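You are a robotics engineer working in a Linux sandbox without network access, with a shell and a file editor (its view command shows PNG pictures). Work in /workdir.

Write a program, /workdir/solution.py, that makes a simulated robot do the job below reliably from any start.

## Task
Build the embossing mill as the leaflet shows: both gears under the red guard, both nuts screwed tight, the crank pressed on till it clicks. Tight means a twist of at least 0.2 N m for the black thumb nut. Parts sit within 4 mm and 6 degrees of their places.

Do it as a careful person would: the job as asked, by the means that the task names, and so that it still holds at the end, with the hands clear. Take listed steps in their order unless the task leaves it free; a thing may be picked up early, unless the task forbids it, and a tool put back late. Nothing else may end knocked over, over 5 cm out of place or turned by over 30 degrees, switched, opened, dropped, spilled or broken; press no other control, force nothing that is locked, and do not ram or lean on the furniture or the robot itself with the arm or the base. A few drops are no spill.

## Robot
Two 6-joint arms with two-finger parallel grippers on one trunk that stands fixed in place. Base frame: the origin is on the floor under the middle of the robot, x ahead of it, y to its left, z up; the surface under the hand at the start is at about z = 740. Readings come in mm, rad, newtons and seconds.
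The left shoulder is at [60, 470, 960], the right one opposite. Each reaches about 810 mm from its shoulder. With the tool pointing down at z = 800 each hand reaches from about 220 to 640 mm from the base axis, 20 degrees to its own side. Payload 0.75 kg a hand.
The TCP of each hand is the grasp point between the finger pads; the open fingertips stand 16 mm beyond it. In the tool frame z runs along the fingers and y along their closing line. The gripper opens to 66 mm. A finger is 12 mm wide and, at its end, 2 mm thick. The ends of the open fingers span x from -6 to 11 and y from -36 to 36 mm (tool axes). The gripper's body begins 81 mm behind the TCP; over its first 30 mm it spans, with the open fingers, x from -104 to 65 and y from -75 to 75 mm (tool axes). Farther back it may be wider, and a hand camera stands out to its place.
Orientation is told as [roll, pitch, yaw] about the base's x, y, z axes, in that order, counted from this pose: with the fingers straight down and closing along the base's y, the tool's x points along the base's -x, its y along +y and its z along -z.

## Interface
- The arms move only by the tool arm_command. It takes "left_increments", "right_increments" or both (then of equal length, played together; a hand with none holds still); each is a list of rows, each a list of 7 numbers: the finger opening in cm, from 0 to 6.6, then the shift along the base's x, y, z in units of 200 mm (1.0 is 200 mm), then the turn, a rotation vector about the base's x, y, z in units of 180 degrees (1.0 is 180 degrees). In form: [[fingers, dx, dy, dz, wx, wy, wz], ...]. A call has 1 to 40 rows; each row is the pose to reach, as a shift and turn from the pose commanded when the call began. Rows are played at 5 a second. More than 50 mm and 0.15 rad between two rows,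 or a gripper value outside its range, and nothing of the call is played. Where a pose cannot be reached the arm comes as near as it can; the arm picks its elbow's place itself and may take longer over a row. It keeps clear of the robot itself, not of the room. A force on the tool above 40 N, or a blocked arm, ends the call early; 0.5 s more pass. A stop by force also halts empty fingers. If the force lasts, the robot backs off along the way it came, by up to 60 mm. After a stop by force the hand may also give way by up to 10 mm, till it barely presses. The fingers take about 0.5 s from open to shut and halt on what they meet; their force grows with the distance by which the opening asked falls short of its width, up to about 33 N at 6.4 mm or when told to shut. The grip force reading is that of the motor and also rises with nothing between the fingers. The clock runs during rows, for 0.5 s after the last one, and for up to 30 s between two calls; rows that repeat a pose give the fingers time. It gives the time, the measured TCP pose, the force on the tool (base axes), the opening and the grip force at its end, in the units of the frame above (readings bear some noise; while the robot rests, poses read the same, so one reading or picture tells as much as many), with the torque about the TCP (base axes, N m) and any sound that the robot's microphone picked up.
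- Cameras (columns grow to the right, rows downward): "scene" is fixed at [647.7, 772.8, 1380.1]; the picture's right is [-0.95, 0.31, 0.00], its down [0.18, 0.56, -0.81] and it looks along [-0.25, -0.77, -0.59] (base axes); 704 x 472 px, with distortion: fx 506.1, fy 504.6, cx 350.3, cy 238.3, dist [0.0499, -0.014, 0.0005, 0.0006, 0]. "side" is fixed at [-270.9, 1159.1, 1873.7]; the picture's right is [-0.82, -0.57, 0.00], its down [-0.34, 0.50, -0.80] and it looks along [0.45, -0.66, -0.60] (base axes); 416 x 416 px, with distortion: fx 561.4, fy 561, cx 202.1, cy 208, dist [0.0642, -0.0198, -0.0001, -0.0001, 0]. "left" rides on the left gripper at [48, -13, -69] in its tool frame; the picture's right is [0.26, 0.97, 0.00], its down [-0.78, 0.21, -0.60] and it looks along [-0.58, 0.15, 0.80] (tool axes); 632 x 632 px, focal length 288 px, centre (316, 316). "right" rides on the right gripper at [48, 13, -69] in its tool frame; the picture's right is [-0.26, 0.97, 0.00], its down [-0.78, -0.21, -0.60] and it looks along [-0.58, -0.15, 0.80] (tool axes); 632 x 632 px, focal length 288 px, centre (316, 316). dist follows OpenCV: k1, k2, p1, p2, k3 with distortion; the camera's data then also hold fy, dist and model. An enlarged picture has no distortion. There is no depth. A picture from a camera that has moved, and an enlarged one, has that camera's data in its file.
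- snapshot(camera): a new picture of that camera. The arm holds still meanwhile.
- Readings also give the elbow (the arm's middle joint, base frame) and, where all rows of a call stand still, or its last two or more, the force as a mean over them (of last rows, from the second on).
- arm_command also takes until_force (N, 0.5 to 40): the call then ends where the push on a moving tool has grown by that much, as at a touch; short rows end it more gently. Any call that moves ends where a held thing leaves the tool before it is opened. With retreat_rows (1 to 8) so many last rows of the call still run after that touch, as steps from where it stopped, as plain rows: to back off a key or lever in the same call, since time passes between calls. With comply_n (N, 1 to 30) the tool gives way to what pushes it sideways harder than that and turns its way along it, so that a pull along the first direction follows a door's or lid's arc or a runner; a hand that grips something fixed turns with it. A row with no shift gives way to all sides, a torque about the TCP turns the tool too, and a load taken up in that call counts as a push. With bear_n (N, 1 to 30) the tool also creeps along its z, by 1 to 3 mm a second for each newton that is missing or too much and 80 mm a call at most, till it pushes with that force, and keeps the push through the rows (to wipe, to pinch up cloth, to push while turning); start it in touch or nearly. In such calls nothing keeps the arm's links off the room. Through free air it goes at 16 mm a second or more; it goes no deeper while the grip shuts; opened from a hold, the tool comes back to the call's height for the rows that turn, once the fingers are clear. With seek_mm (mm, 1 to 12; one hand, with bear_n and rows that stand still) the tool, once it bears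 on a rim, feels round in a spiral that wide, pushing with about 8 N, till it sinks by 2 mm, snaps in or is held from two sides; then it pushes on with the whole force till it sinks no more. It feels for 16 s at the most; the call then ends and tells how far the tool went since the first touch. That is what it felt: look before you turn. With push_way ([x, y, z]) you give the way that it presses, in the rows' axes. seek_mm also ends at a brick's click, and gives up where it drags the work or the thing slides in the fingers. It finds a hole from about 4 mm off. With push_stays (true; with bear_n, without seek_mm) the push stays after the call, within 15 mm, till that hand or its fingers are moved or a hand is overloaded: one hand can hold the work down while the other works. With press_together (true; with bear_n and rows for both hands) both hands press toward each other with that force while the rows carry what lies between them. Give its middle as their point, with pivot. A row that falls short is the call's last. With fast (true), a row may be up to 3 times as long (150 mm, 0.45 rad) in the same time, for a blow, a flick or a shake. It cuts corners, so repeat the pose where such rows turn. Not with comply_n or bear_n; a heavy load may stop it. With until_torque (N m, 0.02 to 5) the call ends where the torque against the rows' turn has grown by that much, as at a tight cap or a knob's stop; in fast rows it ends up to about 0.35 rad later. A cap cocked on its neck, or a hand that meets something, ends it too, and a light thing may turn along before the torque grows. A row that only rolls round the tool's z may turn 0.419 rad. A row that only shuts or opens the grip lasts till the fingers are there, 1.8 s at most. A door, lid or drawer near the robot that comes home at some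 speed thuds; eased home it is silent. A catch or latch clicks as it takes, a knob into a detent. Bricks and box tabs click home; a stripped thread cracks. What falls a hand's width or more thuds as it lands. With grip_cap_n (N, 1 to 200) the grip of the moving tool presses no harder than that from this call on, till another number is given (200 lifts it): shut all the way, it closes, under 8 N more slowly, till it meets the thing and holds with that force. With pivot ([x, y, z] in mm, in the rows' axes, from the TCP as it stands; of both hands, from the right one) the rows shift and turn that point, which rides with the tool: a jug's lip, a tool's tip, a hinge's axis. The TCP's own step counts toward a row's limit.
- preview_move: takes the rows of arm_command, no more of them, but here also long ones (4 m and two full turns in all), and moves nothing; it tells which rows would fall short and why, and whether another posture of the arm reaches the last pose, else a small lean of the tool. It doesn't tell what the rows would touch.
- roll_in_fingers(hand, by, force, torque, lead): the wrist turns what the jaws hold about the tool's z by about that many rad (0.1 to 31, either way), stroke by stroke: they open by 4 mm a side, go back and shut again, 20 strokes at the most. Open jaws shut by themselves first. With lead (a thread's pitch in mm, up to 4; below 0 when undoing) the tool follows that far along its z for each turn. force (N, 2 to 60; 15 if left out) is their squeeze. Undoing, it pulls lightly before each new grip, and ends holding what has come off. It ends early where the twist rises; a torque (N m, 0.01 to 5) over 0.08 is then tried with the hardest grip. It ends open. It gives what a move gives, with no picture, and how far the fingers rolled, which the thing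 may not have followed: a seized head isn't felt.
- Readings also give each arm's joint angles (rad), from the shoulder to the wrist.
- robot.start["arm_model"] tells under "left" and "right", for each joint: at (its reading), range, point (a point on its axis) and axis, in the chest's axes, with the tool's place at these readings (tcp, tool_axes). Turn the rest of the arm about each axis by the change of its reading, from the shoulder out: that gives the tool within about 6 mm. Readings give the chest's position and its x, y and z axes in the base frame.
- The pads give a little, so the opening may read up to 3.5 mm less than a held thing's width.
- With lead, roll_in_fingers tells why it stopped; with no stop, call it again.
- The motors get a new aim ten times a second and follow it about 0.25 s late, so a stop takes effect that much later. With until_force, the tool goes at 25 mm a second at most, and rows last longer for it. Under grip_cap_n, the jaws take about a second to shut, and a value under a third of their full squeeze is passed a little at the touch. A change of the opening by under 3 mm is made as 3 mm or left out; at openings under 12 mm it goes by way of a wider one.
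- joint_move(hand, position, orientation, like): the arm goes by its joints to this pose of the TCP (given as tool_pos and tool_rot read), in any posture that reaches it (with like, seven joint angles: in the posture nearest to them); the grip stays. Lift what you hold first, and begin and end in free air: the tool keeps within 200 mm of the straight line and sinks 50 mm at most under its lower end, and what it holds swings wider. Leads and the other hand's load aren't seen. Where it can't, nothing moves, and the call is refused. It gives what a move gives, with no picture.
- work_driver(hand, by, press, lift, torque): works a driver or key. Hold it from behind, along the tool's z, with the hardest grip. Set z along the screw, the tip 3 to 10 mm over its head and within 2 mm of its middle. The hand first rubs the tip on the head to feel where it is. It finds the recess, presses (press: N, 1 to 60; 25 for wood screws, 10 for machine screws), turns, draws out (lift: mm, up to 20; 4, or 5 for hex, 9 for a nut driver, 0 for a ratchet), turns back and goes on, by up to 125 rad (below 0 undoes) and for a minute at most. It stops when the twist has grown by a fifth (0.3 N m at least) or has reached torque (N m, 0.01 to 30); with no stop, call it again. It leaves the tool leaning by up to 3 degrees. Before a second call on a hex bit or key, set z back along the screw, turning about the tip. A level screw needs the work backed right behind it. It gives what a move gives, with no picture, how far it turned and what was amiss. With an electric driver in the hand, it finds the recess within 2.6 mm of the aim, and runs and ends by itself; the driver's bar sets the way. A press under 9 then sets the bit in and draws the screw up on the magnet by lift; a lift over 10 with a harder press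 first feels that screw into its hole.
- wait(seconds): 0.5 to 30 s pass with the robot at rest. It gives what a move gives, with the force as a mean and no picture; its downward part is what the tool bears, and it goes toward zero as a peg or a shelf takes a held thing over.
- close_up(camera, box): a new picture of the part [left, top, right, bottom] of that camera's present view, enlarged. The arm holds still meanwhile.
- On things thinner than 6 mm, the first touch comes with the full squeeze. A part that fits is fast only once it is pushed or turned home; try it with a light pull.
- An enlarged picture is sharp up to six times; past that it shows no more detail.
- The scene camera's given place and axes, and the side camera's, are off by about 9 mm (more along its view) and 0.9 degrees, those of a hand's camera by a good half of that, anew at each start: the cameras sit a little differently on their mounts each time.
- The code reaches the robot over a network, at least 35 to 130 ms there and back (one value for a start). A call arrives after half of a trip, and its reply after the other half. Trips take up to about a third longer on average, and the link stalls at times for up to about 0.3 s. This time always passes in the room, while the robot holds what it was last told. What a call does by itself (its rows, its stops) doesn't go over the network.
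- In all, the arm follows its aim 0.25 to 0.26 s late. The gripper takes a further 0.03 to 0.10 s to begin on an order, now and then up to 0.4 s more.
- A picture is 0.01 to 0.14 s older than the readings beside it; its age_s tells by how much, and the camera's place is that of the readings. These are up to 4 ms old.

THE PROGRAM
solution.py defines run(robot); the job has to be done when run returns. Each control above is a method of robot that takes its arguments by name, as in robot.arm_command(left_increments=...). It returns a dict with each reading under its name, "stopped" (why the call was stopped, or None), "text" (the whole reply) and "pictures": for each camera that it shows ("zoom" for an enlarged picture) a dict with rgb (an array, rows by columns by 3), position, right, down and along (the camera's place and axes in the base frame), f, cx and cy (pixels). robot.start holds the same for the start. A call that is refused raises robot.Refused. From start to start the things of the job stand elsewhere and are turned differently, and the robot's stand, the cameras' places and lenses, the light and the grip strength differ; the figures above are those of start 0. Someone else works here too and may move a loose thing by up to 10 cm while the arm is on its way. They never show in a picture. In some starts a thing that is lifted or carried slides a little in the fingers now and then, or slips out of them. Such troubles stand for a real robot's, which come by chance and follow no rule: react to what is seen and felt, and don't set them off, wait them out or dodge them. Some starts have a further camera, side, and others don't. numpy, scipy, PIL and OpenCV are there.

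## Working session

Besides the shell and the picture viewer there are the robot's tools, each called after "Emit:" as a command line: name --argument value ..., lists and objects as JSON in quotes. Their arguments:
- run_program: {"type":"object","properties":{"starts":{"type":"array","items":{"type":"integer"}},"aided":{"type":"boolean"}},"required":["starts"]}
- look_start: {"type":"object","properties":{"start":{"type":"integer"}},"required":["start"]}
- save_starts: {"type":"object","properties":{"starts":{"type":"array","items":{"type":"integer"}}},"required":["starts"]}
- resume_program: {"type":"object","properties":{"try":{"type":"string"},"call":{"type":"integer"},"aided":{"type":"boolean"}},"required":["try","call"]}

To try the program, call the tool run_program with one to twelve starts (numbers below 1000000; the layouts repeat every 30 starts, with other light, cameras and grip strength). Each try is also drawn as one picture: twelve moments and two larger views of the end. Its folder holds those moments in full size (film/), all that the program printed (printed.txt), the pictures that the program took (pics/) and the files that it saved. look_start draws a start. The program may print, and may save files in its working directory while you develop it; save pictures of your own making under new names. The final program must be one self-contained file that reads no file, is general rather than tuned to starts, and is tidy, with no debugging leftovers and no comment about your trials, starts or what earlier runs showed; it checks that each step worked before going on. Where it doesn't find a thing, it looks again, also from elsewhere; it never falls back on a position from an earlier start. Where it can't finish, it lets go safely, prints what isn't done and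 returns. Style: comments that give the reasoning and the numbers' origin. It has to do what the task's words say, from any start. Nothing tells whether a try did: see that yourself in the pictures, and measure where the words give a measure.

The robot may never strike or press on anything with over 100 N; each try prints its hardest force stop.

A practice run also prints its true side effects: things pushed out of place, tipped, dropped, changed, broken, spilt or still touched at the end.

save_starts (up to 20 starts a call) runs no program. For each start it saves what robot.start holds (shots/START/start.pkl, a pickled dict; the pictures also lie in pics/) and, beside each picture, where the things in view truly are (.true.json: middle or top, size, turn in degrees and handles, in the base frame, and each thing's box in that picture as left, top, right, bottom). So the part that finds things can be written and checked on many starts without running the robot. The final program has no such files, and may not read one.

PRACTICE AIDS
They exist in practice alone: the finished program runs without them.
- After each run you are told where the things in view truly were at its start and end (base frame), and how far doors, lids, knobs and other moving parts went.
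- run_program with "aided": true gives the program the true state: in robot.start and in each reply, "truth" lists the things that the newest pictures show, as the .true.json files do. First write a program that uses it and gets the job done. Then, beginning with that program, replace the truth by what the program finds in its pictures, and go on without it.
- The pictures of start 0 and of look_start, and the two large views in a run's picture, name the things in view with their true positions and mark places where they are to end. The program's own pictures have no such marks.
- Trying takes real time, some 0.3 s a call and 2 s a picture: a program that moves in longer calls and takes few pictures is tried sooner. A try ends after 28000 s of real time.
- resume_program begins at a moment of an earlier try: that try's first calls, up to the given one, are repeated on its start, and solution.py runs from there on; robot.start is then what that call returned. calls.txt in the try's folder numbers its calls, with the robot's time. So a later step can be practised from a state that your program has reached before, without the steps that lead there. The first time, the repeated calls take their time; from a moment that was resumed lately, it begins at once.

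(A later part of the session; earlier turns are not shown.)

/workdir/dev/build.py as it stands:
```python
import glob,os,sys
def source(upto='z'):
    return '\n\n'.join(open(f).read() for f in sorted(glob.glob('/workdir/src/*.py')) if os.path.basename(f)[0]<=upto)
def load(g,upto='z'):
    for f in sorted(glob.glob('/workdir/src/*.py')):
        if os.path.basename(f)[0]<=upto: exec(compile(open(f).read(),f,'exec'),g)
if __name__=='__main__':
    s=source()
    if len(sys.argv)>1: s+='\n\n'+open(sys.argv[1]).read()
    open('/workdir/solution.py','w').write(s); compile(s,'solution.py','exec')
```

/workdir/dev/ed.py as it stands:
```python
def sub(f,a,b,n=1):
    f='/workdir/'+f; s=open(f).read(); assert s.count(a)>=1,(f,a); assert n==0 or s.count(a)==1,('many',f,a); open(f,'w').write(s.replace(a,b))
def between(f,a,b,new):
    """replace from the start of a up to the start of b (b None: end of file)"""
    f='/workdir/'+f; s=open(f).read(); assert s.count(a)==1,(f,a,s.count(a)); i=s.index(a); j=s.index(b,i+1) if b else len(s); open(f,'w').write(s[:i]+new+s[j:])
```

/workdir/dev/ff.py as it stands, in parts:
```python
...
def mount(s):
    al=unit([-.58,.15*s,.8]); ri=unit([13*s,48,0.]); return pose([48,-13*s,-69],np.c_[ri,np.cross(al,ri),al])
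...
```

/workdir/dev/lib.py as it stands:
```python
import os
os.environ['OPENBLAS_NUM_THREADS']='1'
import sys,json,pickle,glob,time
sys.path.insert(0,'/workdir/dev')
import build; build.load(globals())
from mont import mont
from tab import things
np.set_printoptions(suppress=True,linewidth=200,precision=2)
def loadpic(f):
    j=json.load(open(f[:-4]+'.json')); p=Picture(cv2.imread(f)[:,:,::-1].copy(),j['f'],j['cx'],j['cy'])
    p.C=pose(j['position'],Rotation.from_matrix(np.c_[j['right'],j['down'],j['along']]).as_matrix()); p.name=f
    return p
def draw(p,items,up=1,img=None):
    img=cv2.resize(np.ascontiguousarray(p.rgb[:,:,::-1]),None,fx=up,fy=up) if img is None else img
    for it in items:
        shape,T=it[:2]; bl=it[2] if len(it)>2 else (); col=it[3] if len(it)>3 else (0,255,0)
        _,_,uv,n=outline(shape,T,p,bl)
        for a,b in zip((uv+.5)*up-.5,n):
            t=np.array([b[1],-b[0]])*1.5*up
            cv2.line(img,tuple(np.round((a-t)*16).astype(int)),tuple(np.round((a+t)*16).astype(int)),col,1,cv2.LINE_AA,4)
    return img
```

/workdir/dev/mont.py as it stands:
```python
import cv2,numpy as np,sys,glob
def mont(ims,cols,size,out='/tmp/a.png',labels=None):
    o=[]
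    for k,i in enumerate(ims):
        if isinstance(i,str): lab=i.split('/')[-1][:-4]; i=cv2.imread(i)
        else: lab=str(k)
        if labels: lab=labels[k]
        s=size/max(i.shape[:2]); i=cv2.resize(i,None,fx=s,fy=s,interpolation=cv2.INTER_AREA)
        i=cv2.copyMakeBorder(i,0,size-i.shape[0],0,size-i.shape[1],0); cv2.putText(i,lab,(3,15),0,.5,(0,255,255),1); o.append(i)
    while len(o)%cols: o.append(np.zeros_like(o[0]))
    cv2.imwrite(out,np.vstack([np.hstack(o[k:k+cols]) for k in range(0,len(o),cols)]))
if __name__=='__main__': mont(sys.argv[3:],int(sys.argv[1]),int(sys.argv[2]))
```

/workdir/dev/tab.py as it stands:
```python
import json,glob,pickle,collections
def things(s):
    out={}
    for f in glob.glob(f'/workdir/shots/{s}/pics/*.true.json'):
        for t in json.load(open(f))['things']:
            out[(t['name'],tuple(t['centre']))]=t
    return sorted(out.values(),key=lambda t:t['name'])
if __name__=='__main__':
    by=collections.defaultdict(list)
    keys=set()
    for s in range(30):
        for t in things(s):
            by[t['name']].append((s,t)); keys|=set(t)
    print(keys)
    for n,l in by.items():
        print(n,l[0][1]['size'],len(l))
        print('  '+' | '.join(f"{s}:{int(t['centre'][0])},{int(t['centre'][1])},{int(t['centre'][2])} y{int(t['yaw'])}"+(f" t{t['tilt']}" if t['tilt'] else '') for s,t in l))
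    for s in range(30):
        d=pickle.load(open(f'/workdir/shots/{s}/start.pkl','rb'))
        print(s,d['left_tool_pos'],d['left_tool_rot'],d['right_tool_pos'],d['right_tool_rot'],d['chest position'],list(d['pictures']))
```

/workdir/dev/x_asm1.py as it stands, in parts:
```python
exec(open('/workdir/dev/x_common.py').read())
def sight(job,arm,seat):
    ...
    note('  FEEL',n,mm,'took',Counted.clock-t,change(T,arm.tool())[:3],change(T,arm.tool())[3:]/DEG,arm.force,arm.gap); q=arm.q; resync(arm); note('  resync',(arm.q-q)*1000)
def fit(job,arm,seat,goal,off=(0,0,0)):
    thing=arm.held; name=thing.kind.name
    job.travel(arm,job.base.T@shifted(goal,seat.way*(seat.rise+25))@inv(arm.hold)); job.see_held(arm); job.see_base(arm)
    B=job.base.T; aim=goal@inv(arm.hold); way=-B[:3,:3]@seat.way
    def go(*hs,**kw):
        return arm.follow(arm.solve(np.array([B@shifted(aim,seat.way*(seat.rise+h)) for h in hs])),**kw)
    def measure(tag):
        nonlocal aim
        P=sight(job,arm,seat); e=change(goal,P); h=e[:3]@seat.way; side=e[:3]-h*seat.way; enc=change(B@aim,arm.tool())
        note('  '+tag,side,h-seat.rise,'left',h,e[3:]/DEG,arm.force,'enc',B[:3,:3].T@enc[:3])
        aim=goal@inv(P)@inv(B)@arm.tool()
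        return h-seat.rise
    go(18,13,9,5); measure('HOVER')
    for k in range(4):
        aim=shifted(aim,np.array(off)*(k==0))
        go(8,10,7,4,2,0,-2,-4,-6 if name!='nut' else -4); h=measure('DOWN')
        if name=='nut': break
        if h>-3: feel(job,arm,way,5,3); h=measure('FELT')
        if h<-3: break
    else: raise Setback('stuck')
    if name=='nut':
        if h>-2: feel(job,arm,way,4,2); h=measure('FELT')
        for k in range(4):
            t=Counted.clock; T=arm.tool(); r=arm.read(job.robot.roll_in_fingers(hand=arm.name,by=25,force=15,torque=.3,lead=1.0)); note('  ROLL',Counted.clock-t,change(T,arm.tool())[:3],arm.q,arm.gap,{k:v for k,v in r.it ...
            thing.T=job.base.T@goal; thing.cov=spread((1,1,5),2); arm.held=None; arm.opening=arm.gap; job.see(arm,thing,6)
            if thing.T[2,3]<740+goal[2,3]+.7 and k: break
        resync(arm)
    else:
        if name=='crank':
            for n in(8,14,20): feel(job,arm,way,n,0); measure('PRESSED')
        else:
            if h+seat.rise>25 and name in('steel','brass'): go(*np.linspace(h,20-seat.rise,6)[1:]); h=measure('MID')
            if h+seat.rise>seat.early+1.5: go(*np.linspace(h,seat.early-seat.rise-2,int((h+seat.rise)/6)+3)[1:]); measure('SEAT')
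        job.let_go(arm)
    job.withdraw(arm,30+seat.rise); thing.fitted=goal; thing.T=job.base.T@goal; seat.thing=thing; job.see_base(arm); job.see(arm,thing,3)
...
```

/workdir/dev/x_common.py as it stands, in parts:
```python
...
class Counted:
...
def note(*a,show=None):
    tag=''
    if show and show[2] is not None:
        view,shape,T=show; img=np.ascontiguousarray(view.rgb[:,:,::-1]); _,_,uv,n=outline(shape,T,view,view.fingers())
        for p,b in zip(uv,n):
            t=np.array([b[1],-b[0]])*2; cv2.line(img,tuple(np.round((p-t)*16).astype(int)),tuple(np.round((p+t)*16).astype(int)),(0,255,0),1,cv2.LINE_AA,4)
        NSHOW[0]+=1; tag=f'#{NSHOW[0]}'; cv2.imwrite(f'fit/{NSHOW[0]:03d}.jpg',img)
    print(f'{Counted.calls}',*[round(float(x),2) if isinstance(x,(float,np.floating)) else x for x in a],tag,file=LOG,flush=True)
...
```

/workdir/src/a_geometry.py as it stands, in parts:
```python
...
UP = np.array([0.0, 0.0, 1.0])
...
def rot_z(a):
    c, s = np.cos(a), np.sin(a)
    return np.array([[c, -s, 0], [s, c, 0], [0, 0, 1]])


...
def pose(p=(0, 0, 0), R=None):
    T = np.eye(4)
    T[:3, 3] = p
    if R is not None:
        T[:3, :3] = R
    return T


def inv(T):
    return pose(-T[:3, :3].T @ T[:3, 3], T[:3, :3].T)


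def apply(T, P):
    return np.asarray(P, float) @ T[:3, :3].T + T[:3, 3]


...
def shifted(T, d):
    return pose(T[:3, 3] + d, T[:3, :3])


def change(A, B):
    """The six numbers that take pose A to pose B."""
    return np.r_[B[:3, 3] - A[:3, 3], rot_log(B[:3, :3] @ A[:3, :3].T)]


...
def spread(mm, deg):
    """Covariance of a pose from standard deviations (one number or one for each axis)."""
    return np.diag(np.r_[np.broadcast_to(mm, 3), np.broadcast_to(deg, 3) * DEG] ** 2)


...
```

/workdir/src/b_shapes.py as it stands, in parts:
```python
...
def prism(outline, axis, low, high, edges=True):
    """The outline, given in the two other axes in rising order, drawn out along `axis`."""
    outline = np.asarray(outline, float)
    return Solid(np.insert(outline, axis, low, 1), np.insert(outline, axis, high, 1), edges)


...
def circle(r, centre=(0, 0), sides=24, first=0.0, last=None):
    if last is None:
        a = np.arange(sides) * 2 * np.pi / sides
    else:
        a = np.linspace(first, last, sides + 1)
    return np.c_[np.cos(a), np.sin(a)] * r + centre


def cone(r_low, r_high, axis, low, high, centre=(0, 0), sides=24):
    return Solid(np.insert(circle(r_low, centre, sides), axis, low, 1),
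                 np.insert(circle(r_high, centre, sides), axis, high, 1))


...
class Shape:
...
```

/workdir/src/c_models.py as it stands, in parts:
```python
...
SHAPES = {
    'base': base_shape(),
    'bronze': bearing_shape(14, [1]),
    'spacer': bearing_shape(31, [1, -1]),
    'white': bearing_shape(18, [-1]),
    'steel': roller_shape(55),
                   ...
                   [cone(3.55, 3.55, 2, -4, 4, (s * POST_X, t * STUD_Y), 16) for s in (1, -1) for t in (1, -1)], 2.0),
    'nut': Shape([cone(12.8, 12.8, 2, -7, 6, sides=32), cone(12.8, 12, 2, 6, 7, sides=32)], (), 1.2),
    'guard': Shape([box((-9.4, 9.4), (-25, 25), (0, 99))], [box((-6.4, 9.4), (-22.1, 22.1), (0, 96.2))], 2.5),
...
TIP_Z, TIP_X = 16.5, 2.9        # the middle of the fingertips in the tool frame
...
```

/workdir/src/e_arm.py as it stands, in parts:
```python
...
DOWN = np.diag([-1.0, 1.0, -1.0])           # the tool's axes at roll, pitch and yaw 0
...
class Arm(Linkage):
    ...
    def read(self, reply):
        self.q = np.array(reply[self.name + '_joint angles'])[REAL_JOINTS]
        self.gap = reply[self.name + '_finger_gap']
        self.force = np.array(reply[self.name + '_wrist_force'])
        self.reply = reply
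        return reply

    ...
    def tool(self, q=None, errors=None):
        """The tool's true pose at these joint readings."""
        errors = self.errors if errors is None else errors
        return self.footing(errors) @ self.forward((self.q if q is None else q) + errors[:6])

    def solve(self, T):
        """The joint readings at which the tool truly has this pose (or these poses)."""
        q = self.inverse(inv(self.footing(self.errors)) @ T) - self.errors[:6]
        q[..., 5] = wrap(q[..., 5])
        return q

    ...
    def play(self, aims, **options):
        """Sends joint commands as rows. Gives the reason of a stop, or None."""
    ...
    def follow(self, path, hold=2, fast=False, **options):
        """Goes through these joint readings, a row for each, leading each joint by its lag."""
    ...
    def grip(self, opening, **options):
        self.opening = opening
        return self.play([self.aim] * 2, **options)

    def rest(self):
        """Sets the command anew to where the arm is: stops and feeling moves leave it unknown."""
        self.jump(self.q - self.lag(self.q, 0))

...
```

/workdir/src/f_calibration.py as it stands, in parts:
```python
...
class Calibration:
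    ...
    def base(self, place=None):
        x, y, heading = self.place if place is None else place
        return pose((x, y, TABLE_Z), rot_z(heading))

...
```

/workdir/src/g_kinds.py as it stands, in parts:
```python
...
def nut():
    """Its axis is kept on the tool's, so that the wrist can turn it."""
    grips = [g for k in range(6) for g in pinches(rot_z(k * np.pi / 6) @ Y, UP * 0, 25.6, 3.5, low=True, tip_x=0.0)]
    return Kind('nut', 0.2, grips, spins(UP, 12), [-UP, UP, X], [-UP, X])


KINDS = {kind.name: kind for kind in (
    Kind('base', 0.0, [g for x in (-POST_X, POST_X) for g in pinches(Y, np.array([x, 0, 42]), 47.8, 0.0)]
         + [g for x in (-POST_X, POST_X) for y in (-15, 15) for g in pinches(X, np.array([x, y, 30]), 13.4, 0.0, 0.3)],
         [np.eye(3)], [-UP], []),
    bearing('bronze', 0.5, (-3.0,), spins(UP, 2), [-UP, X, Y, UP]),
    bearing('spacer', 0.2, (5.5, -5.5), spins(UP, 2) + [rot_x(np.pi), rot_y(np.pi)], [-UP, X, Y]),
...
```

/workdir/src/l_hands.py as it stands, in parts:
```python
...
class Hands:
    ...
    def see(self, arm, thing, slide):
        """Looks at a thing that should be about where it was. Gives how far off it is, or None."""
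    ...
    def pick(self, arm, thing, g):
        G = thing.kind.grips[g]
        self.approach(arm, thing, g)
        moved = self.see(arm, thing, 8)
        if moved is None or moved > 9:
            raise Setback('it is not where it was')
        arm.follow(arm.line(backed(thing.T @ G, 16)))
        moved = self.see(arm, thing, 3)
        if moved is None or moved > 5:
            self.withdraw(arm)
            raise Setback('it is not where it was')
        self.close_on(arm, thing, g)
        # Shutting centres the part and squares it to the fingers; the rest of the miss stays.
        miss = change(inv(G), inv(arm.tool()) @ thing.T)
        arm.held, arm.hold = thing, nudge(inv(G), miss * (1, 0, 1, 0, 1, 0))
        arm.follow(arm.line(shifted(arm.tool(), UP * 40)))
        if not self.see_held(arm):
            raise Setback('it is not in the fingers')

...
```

Emit:
resume_program --try "015_start1" --call 331

```text
start 1: the program ran to its end; ended at 626 s after 35 calls; force stops 0; side effects: none; picture: runs/016_start1/film.png
truly, at the start (base frame, mm): mill base middle [568.0, -47.0, 798.0], turned -86.0 degrees; bronze bearing middle [434.0, 168.0, 755.0], turned -135.0 degrees; bronze bearing middle [548.0, 150.0, 755.0], turned 116.0 degrees; black spacer bearing middle [302.0, 96.0, 755.0], turned -96.0 degrees; black spacer bearing middle [499.0, 265.0, 763.0], turned 175.0 degrees; white top bearing middle [433.0, 247.0, 757.0], turned 86.0 degrees; white top bearing middle [546.0, 248.0, 757.0], turned -37.0 degrees; plain steel roller middle [456.0, -300.0, 769.0], turned -179.0 degrees; engraved brass roller middle [523.0, -308.0, 769.0], turned -179.0 degrees; top plate middle [610.0, -287.0, 760.0], turned -89.0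 degrees; feed table middle [642.0, 354.0, 778.0], turned 139.0 degrees; feed table middle [530.0, 335.0, 778.0], turned 159.0 degrees; gear guard middle [601.0, 112.0, 797.0], turned 16.0 degrees; black thumb nut middle [310.0, 157.0, 747.0], turned 180.0 degrees; black thumb nut middle [601.0, 288.0, 755.0], turned 169.0 degrees; crank middle [612.0, -418.0, 758.0], turned 1.0 degrees
truly, at the end (base frame, mm): mill base middle [322.0, 32.0, 798.0], turned -94.0 degrees; black spacer bearing middle [317.0, -21.0, 805.0], turned -94.0 degrees; black spacer bearing middle [324.0, 67.0, 805.0], turned -94.0 degrees; white top bearing middle [317.0, -22.0, 830.0], turned 86.0 degrees; white top bearing middle [324.0, 67.0, 830.0], turned -94.0 degrees; plain steel roller middle [321.0, 27.0, 790.0], turned -4.0 degrees; engraved brass roller middle [320.0, 20.0, 821.0], turned 176.0 degrees; top plate middle [320.0, 22.0, 844.0], turned -95.0 degrees; feed table middle [642.0, 354.0, 778.0], turned 139.0 degrees; feed table middle [530.0, 335.0, 778.0], turned 159.0 degrees; gear guard middle [601.0, 112.0, 797.0], turned 16.0 degrees; black thumb nut middle [335.0, -23.0, 860.0], turned 14.0 degrees; black thumb nut middle [601.0, 288.0, 755.0], turned 169.0 degrees; crank middle [611.0, -418.0, 758.0], turned 1.0 degrees; mill bearing board middle [545.0, 226.0, 751.0], turned -89.0 degrees; blank tag carton middle [870.0, 430.0, 770.0], turned -98.0 degrees
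EXC
```

```bash
cd /workdir; grep -v "surprise\|travel\|settle\| base \|gap\|held 0.[5-9]\|local 0.[5-9]\|holding\|resync" runs/016_start1/log.txt | cut -c1-330
```

```text
332     SAID arm_command  
335 find nut 0.61 [0.8 0.5 0.4] [0.0 0.0 1.0] #1
335 PLAN nut 0.87 left True 
337 see nut 0.57 [ 0.4 -0.1 -0.8] [ 0.0 -0.7 -0.5] [274.4 350.0 747.3] #2
339 see nut 0.56 [-0.7 -0.3 -0.2] [-0.1  0.9  0.4] [273.7 349.7 747.1] #3
348   HOVER [1.1 2.4 0.0] 5.34 left 13.84 [ 0.3 -0.2  0.2] [-4.6  8.6 -2.8] enc [ 0.3  0.8 14.5] 
350   DOWN [ 0.2 -0.0  0.0] -2.69 left 5.81 [-0.0  0.3 -0.1] [ 10.1 -19.1   7.3] enc [ 0.5 -0.4  5.7] 
351     SAID roll_in_fingers fingers rolled: 2.67 | strokes: 5 | stopped: the arm has no room for the strokes 
351   ROLL 35.9 [-3.8  6.9 -7.7] [ 1.1  0.8  0.9  0.0  1.3 -3.1] 24.2 {'stopped': 'the arm has no room for the strokes', 'clock': 540.5, 'fingers rolled': 2.67, 'strokes': 5} 
352 see nut 0.6 [-3.8  2.2  1.7] [-0.1  0.1 -0.5] [330.6 -19.4 856.0] #11
353     SAID roll_in_fingers fingers rolled: 0.052 | strokes: 3 | stopped: the arm has no room for the strokes 
353   ROLL 24.7 [-0.6  0.3 -1.0] [ 1.1  0.8  0.9 -0.0  1.4 -3.1] 24.2 {'stopped': 'the arm has no room for the strokes', 'clock': 565.2, 'fingers rolled': 0.052, 'strokes': 3} 
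354 see nut 0.59 [-3.8  2.3  1.7] [-0.0 -0.0  0.1] [330.7 -19.3 856.0] #12
355     SAID roll_in_fingers fingers rolled: 0.052 | strokes: 3 | stopped: the arm has no room for the strokes 
355   ROLL 24.7 [-0.9  0.5 -0.5] [ 1.1  0.8  0.9 -0.0  1.4 -3.1] 24.1 {'stopped': 'the arm has no room for the strokes', 'clock': 589.9, 'fingers rolled': 0.052, 'strokes': 3} 
356 see nut 0.58 [-3.8  2.3  1.9] [-0.3  0.1 -1.7] [330.7 -19.3 856.2] #13
357     SAID roll_in_fingers fingers rolled: 0.052 | strokes: 3 | stopped: the arm has no room for the strokes 
357   ROLL 24.8 [ 1.0 -1.5  2.8] [ 1.1  0.8  0.9 -0.0  1.4 -3.1] 24.4 {'stopped': 'the arm has no room for the strokes', 'clock': 614.7, 'fingers rolled': 0.052, 'strokes': 3} 
358 see nut 0.59 [-3.5  2.3  1.9] [-0.7  0.1 -0.4] [330.9 -19.3 856.2] #14
362 see nut 0.48 [-0.9  0.3  5.2] [ 0.3  0.9 -0.2] [333.5 -21.2 859.5] #16
362 CHECKPOINT done nut 617.6 7 
364 find nut 0.56 [ 5.6  0.7 -8.7] [ 0.0 -0.0  1.0] #17
364 PLAN nut 0.95 left True 
366 see nut 0.57 [-7.3  2.4  8.3] [0.2 0.2 0.9] [599.3 291.1 754.5] #18
366 Traceback (most recent call last):
  File "solution.py", line 1724, in run
    try: _run(robot)
         ~~~~^^^^^^^
  File "solution.py", line 1718, in run
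    job.pick(st.arm,t,st.grip)
    ~~~~~~~~^^^^^^^^^^^^^^^^^^
  File "solution.py", line 1552, in pick
    raise Setback('it is not where it was')
<run_path>.Setback: it is not where it was
 
```

```bash
cd /workdir; grep '"c": 34[79]' runs/016_start1/follow.txt | python3 -c "
import sys,json
for l in sys.stdin: print(json.loads(l)['q'])"; python3 dev/mont.py 3 450 runs/016_start1/fit/0{10,11,14,16,17,18}.jpg
```

```text
[1.059, 0.846, 0.831, 0.026, 1.419, -0.08]
[1.061, 0.843, 0.864, 0.03, 1.391, -0.086]
```

View /tmp/a.png

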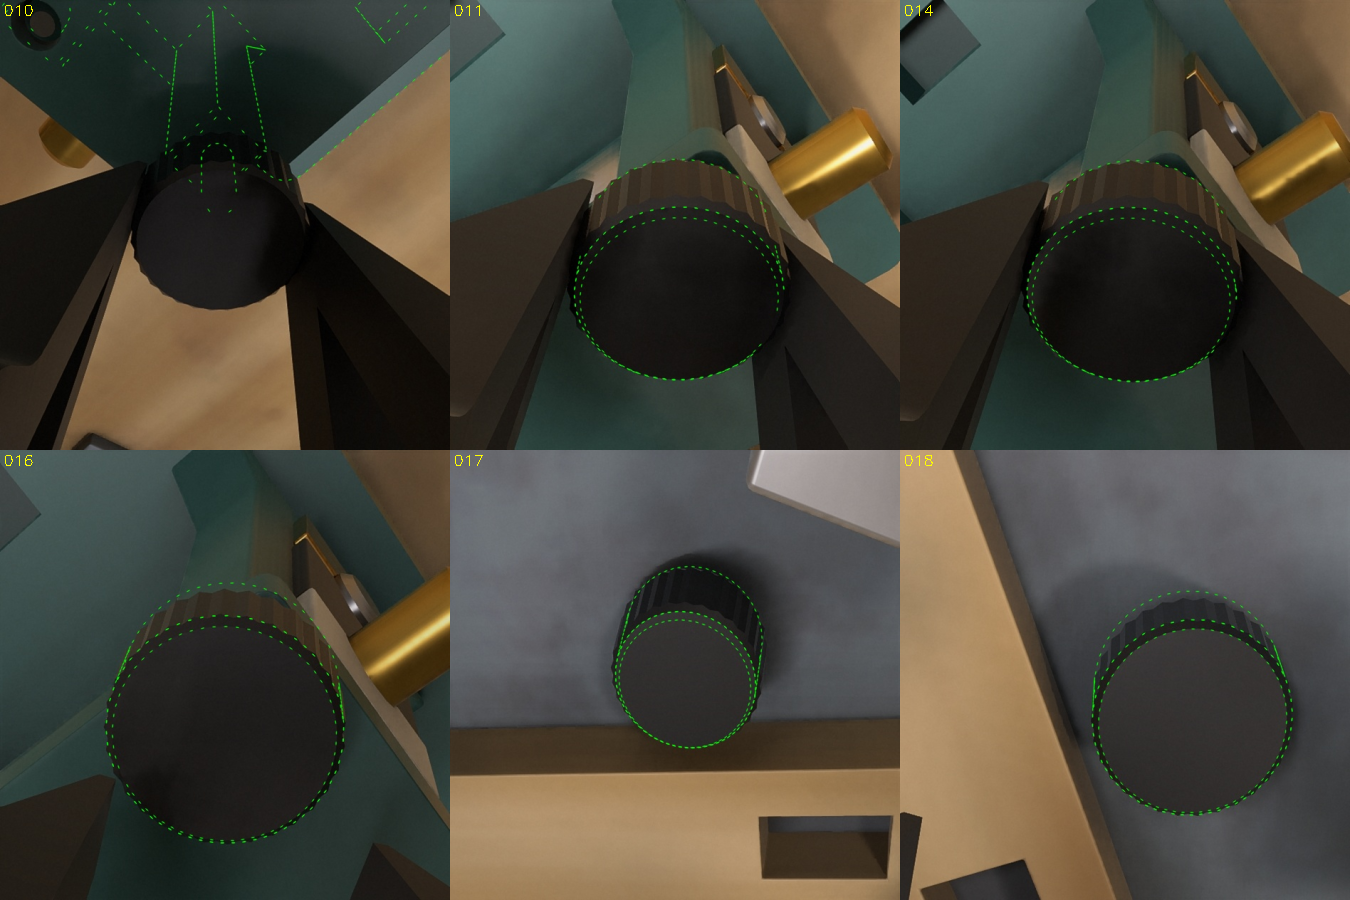

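```bash
cd /workdir; python3 - <<'E'
import sys; sys.path.insert(0,'/workdir/dev')
from ed import *
sub('src/c_models.py',"'nut': Shape([cone(12.8, 12.8, 2, -7, 6, sides=32), cone(12.8, 12, 2, 6, 7, sides=32)], (), 1.2),","'nut': Shape([cone(12.8, 12, 2, -6, 7, sides=32), prism(circle(10), 2, -7, -6, edges=False)], (), 1.2),")
sub('src/g_kinds.py',"UP * 0, 25.6, 3.5, low=True, tip_x=0.0)","UP * 0, 25.6, 2.5, low=True, tip_x=0.0)")
between('dev/x_asm1.py',"        for k in range(4):\n            t=Counted.clock; T=arm.tool(); r=arm.read(job.robot.roll","    else:\n        if name=='crank'","""        screw(job,arm,thing,goal,h+seat.rise)
""")
sub('dev/x_asm1.py',"def fit(job,","""def screw(job,arm,nut,goal,left):
    def tq(): return np.array(arm.reply[arm.name+'_wrist_torque'])*100
    def at(left,roll):
        T=arm.tool(); R=rot_z(np.arctan2(T[1,1],T[0,1])-np.pi/2)@DOWN
        q=arm.solve(pose(apply(job.base.T@goal,UP*(left-1+TIP_Z)),R)); q[5]=roll*arm.sign; return q
    def height():
        nut.T=job.base.T@shifted(goal,UP*left); nut.cov=spread((.5,.5,2),1); job.see(arm,nut,2); return nut.T[2,3]-740-goal[2,3]
    arm.held=None; first=True
    for k in range(14):
        t=Counted.clock
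        if not first:
            arm.opening=36; arm.follow([arm.q]*2+[at(left,-2.3)],hold=1,fast=True); left=max(height(),0); arm.grip(0,grip_cap_n=12)
        first=False; g=arm.gap; r0=arm.q[5]*arm.sign
        q=arm.q.copy(); q[5]=2.3*arm.sign
        stop=arm.follow([q],hold=0,fast=True,until_torque=.12); note('  STROKE',k,Counted.clock-t,left,arm.q[5]*arm.sign-r0,g,arm.gap,tq(),arm.force,change(arm.tool(at(left,0)),arm.tool())[:3],stop or '')
        left=max(left-(arm.q[5]*arm.sign-r0)/6.28,0)
        if stop: arm.rest()
        if stop and left<1.5: break
    arm.opening=36; arm.follow([arm.q]*2+[at(left,-1)],hold=1,fast=True); left=height(); arm.grip(0,grip_cap_n=200); note('  T0',tq(),left)
    for k in range(10):
        q=arm.aim.copy(); q[5]+=.04*arm.sign; arm.play([q]*2); note('  T',k,arm.q[5]*arm.sign,(arm.q[5]-q[5])*1000,tq())
        if abs(tq()[2])>42: break
    arm.follow([arm.q],hold=0); arm.grip(36); note('  H',height())
def fit(job,""")
sub('src/l_hands.py',"""        if moved is None or moved > 9:""","""        if moved is None or moved > 15:""")
E
python3 dev/build.py dev/x_asm1.py
```

```text
(no output)
```

Emit:
resume_program --try "015_start1" --call 331

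```text
start 1: the program ran to its end; ended at 508 s after 21 calls; force stops 0; side effects: mill nut is still touched; picture: runs/017_start1/film.png
truly, at the start (base frame, mm): mill base middle [568.0, -47.0, 798.0], turned -86.0 degrees; bronze bearing middle [434.0, 168.0, 755.0], turned -135.0 degrees; bronze bearing middle [548.0, 150.0, 755.0], turned 116.0 degrees; black spacer bearing middle [302.0, 96.0, 755.0], turned -96.0 degrees; black spacer bearing middle [499.0, 265.0, 763.0], turned 175.0 degrees; white top bearing middle [433.0, 247.0, 757.0], turned 86.0 degrees; white top bearing middle [546.0, 248.0, 757.0], turned -37.0 degrees; plain steel roller middle [456.0, -300.0, 769.0], turned -179.0 degrees; engraved brass roller middle [523.0, -308.0, 769.0], turned -179.0 degrees; top plate middle [610.0, -287.0, 760.0], turned -89.0 degrees; feed table middle [642.0, 354.0, 778.0], turned 139.0 degrees; feed table middle [530.0, 335.0, 778.0], turned 159.0 degrees; gear guard middle [601.0, 112.0, 797.0], turned 16.0 degrees; black thumb nut middle [310.0, 157.0, 747.0], turned 180.0 degrees; black thumb nut middle [601.0, 288.0, 755.0], turned 169.0 degrees; crank middle [612.0, -418.0, 758.0], turned 1.0 degrees
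truly, at the end (base frame, mm): mill base middle [322.0, 32.0, 798.0], turned -94.0 degrees; white top bearing middle [324.0, 67.0, 830.0], turned -94.0 degrees; plain steel roller middle [322.0, 27.0, 790.0], turned -4.0 degrees; engraved brass roller middle [320.0, 20.0, 821.0], turned 176.0 degrees; top plate middle [320.0, 22.0, 844.0], turned -94.0 degrees; feed table middle [642.0, 354.0, 778.0], turned 139.0 degrees; feed table middle [530.0, 335.0, 778.0], turned 159.0 degrees; gear guard middle [601.0, 112.0, 797.0], turned 16.0 degrees; black thumb nut middle [335.0, -23.0, 860.0], turned 35.0 degrees; black thumb nut middle [601.0, 288.0, 755.0], turned 169.0 degrees; crank middle [611.0, -418.0, 758.0], turned 1.0 degrees; mill bearing board middle [545.0, 226.0, 751.0], turned -89.0 degrees; mill roller board middle [550.0, -338.0, 756.0], turned -89.0 degrees
EXC
```

```bash
cd /workdir; grep -v "surprise\|travel\|settle\| base \|gap\|held 0.[5-9]\|local 0.[5-9]\|holding\|resync\|see .* 0.[5-9]. \[" runs/017_start1/log.txt | cut -c1-230
```

```text
332     SAID arm_command  
335 find nut 0.63 [ 1.4 -0.1  0.0] [ 0.0 -0.0  1.0] #1
335 PLAN nut 0.89 left True 
348   HOVER [1.5 2.3 0.0] 6.0 left 14.5 [ 0.0 -0.1 -0.0] [ 1.6 -1.2  0.0] enc [ 0.9  0.1 15.3] 
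350   DOWN [ 0.2 -0.0  0.0] -2.64 left 5.86 [-0.1  0.0 -0.0] [ 4.3 -7.5  2.0] enc [0.8 0.5 5.2] 
351   STROKE 0 3.4 5.86 2.23 24.8 24.8 [-14.0 -14.0   8.0] [-11.6  17.1   0.4] [-5.0  1.5 -2.1]  
352 rew
    arm.opening=36; arm.follow([arm.q]*2+[at(left,-2.3)],hold=1,fast=True); left=max(height(),0); arm.grip(0,grip_cap_n=12)
                    ~~~~~~~~~~^^^^^^^^^^^^^^^^^^^^^^^^^^^^^^^^^^^^^^^^^^^^
  File "<string>", line 77, in follow_logged
  File "solution.py", line 700, in follow
    return self.play(aims, fast=fast, **options)
           ~~~~~~~~~^^^^^^^^^^^^^^^^^^^^^^^^^^^^
  File "solution.py", line 675, in play
    reply = self.read(self.robot.arm_command(**{self.name + '_increments': rows}, **options))
                      ~~~~~~~~~~~~~~~~~~~~~~^^^^^^^^^^^^^^^^^^^^^^^^^^^^^^^^^^^^^^^^^^^^^^^^
  File "<string>", line 13, in g
           ~~~~~~~~~~~~^^
Refused: row 3 steps farther than a row can; nothing moved
 
```

```bash
cd /workdir; grep "held\|settle\|see nut\|gap" runs/017_start1/log.txt | cut -c1-130;  grep "held" runs/016_start1/log.txt | cut -c1-130; cat > /tmp/q8.py <<'E'
import sys; sys.path.insert(0,'/workdir/dev')
from lib import *
class R: start=pickle.load(open('/workdir/shots/1/start.pkl','rb'))
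class L(pickle.Unpickler):
    def persistent_load(s,p): return R if p=='robot' else {'kind':KINDS,'shape':SHAPES,'class':globals()}[p.split()[0]][p.split()[1]]
job=L(open(glob.glob('/workdir/runs/017_start1/ck_34*.pkl')[0],'rb')).load(); a=job.arms[0]; print(a.hold, a.mount[:3,3], a.errors)
for l in open('/workdir/runs/017_start1/follow.txt'):
    l=json.loads(l)
    if l['c']>346: print(l['c'],apply(inv(job.base.T),a.tool(np.array(l['q']))[:3,3]),apply(inv(job.base.T),a.tool(np.array(l['goal']))[:3,3]),(np.array(l['q'])-l['goal'])*1000)
m=R.start['arm_model']['left']; print(m['point'][-1],m['axis'][-1],m['tcp'],m['tool_axes'])
E
python3 /tmp/q8.py;  python3 dev/mont.py 3 450 runs/017_start1/fit/00{3,4,9}.jpg
```

```text
337 see nut 0.6 [ 0.1  0.1 -0.3] [ 0.5 -0.5  0.7] [274.6 349.6 747.4] #2
339 see nut 0.55 [-0.6  0.3 -0.7] [ 0.9  2.1 -0.1] [274.1 350.0 746.7] #3
340 settle [0.4 0.7 0.0] [0.0 0.1 0.0] [ 4.2 -0.5  1.5 -2.9 -3.2  6.5]  
341 gap 24.9 25.6 
343 held 0.62 [ 2.2  0.0 -0.5] [-0.3  1.6  0.1] 24.9 #4
345 held 0.57 [ 0.1 -0.0 -0.1] [0.1 0.2 0.1] 24.9 #5
348 held 0.53 [-0.0 -0.0  0.0] [0.1 0.1 0.1] 24.9 #7
350 held 0.54 [0.4 0.0 0.1] [0.1 0.2 0.2] 24.8 #9
343 held 0.62 [ 1.5 -0.1 -0.6] [ 0.3  0.4 -0.3] 24.9 #4
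345 held 0.56 [-0.1  0.0  0.1] [-0.0 -0.1 -0.2] 24.9 #5
348 held 0.57 [-0.1  0.0  0.1] [-0.1 -0.1 -0.2] 24.9 #7
350 held 0.58 [ 0.1 -0.0  0.0] [-0.2  0.5 -0.1] 24.9 #9
[[-0.87  0.5  -0.03  2.24]
 [ 0.5   0.87 -0.01  0.02]
 [ 0.02 -0.02 -1.   13.47]
 [ 0.    0.    0.    1.  ]] [ 49.64 -15.06 -68.01] [ 0.01  0.   -0.   -0.03  0.03  0.01  2.6  -0.21  1.46  0.    0.  ]
347 [ 46.97  19.07 143.08] [ 46.1   18.94 141.32] [ 0.18  1.88 -9.42  1.36  6.57  0.96]
349 [ 46.27  17.25 133.82] [ 45.52  16.8  133.08] [-0.12  1.41 -5.09  0.53  1.34  1.97]
351 [ 43.37  12.87 133.64] [ 46.27  17.25 133.82] [ 3. -2.  4.  2. 20.  7.]
[283.4, 65.6, 212.5] [0.0067, -0.012, 0.9999] [282.8, 66.7, 117.5] [[-1.0, 0.0001, 0.0059], [0.0002, 0.9999, 0.012], [-0.0059, 0.012, -0.9999]]
```

View /tmp/a.png

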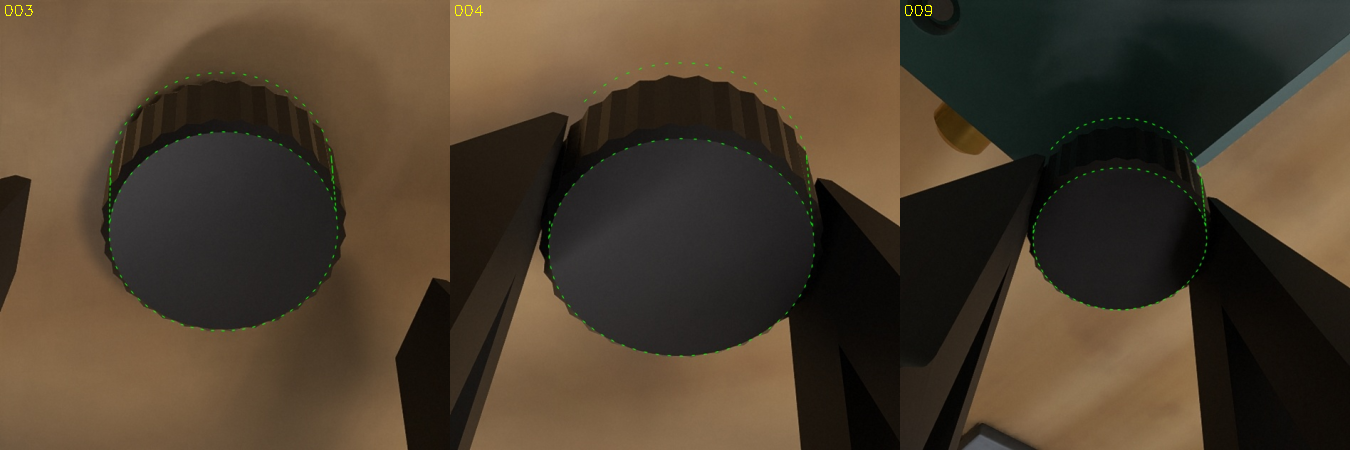

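```bash
cd /workdir; wc -l src/*.py dev/x_*.py; ls runs | tail -5
```

```text
  106 src/a_geometry.py
  156 src/b_shapes.py
  100 src/c_models.py
  164 src/d_vision.py
  210 src/e_arm.py
  120 src/f_calibration.py
  144 src/g_kinds.py
  100 src/h_room.py
  145 src/i_planning.py
   72 src/j_seeing.py
   70 src/k_dragging.py
  240 src/l_hands.py
   94 dev/x_asm1.py
   43 dev/x_cal.py
   91 dev/x_common.py
   33 dev/x_drag.py
   24 dev/x_step.py
 1912 total
014_start15
014_start21
015_start1
016_start1
017_start1
```

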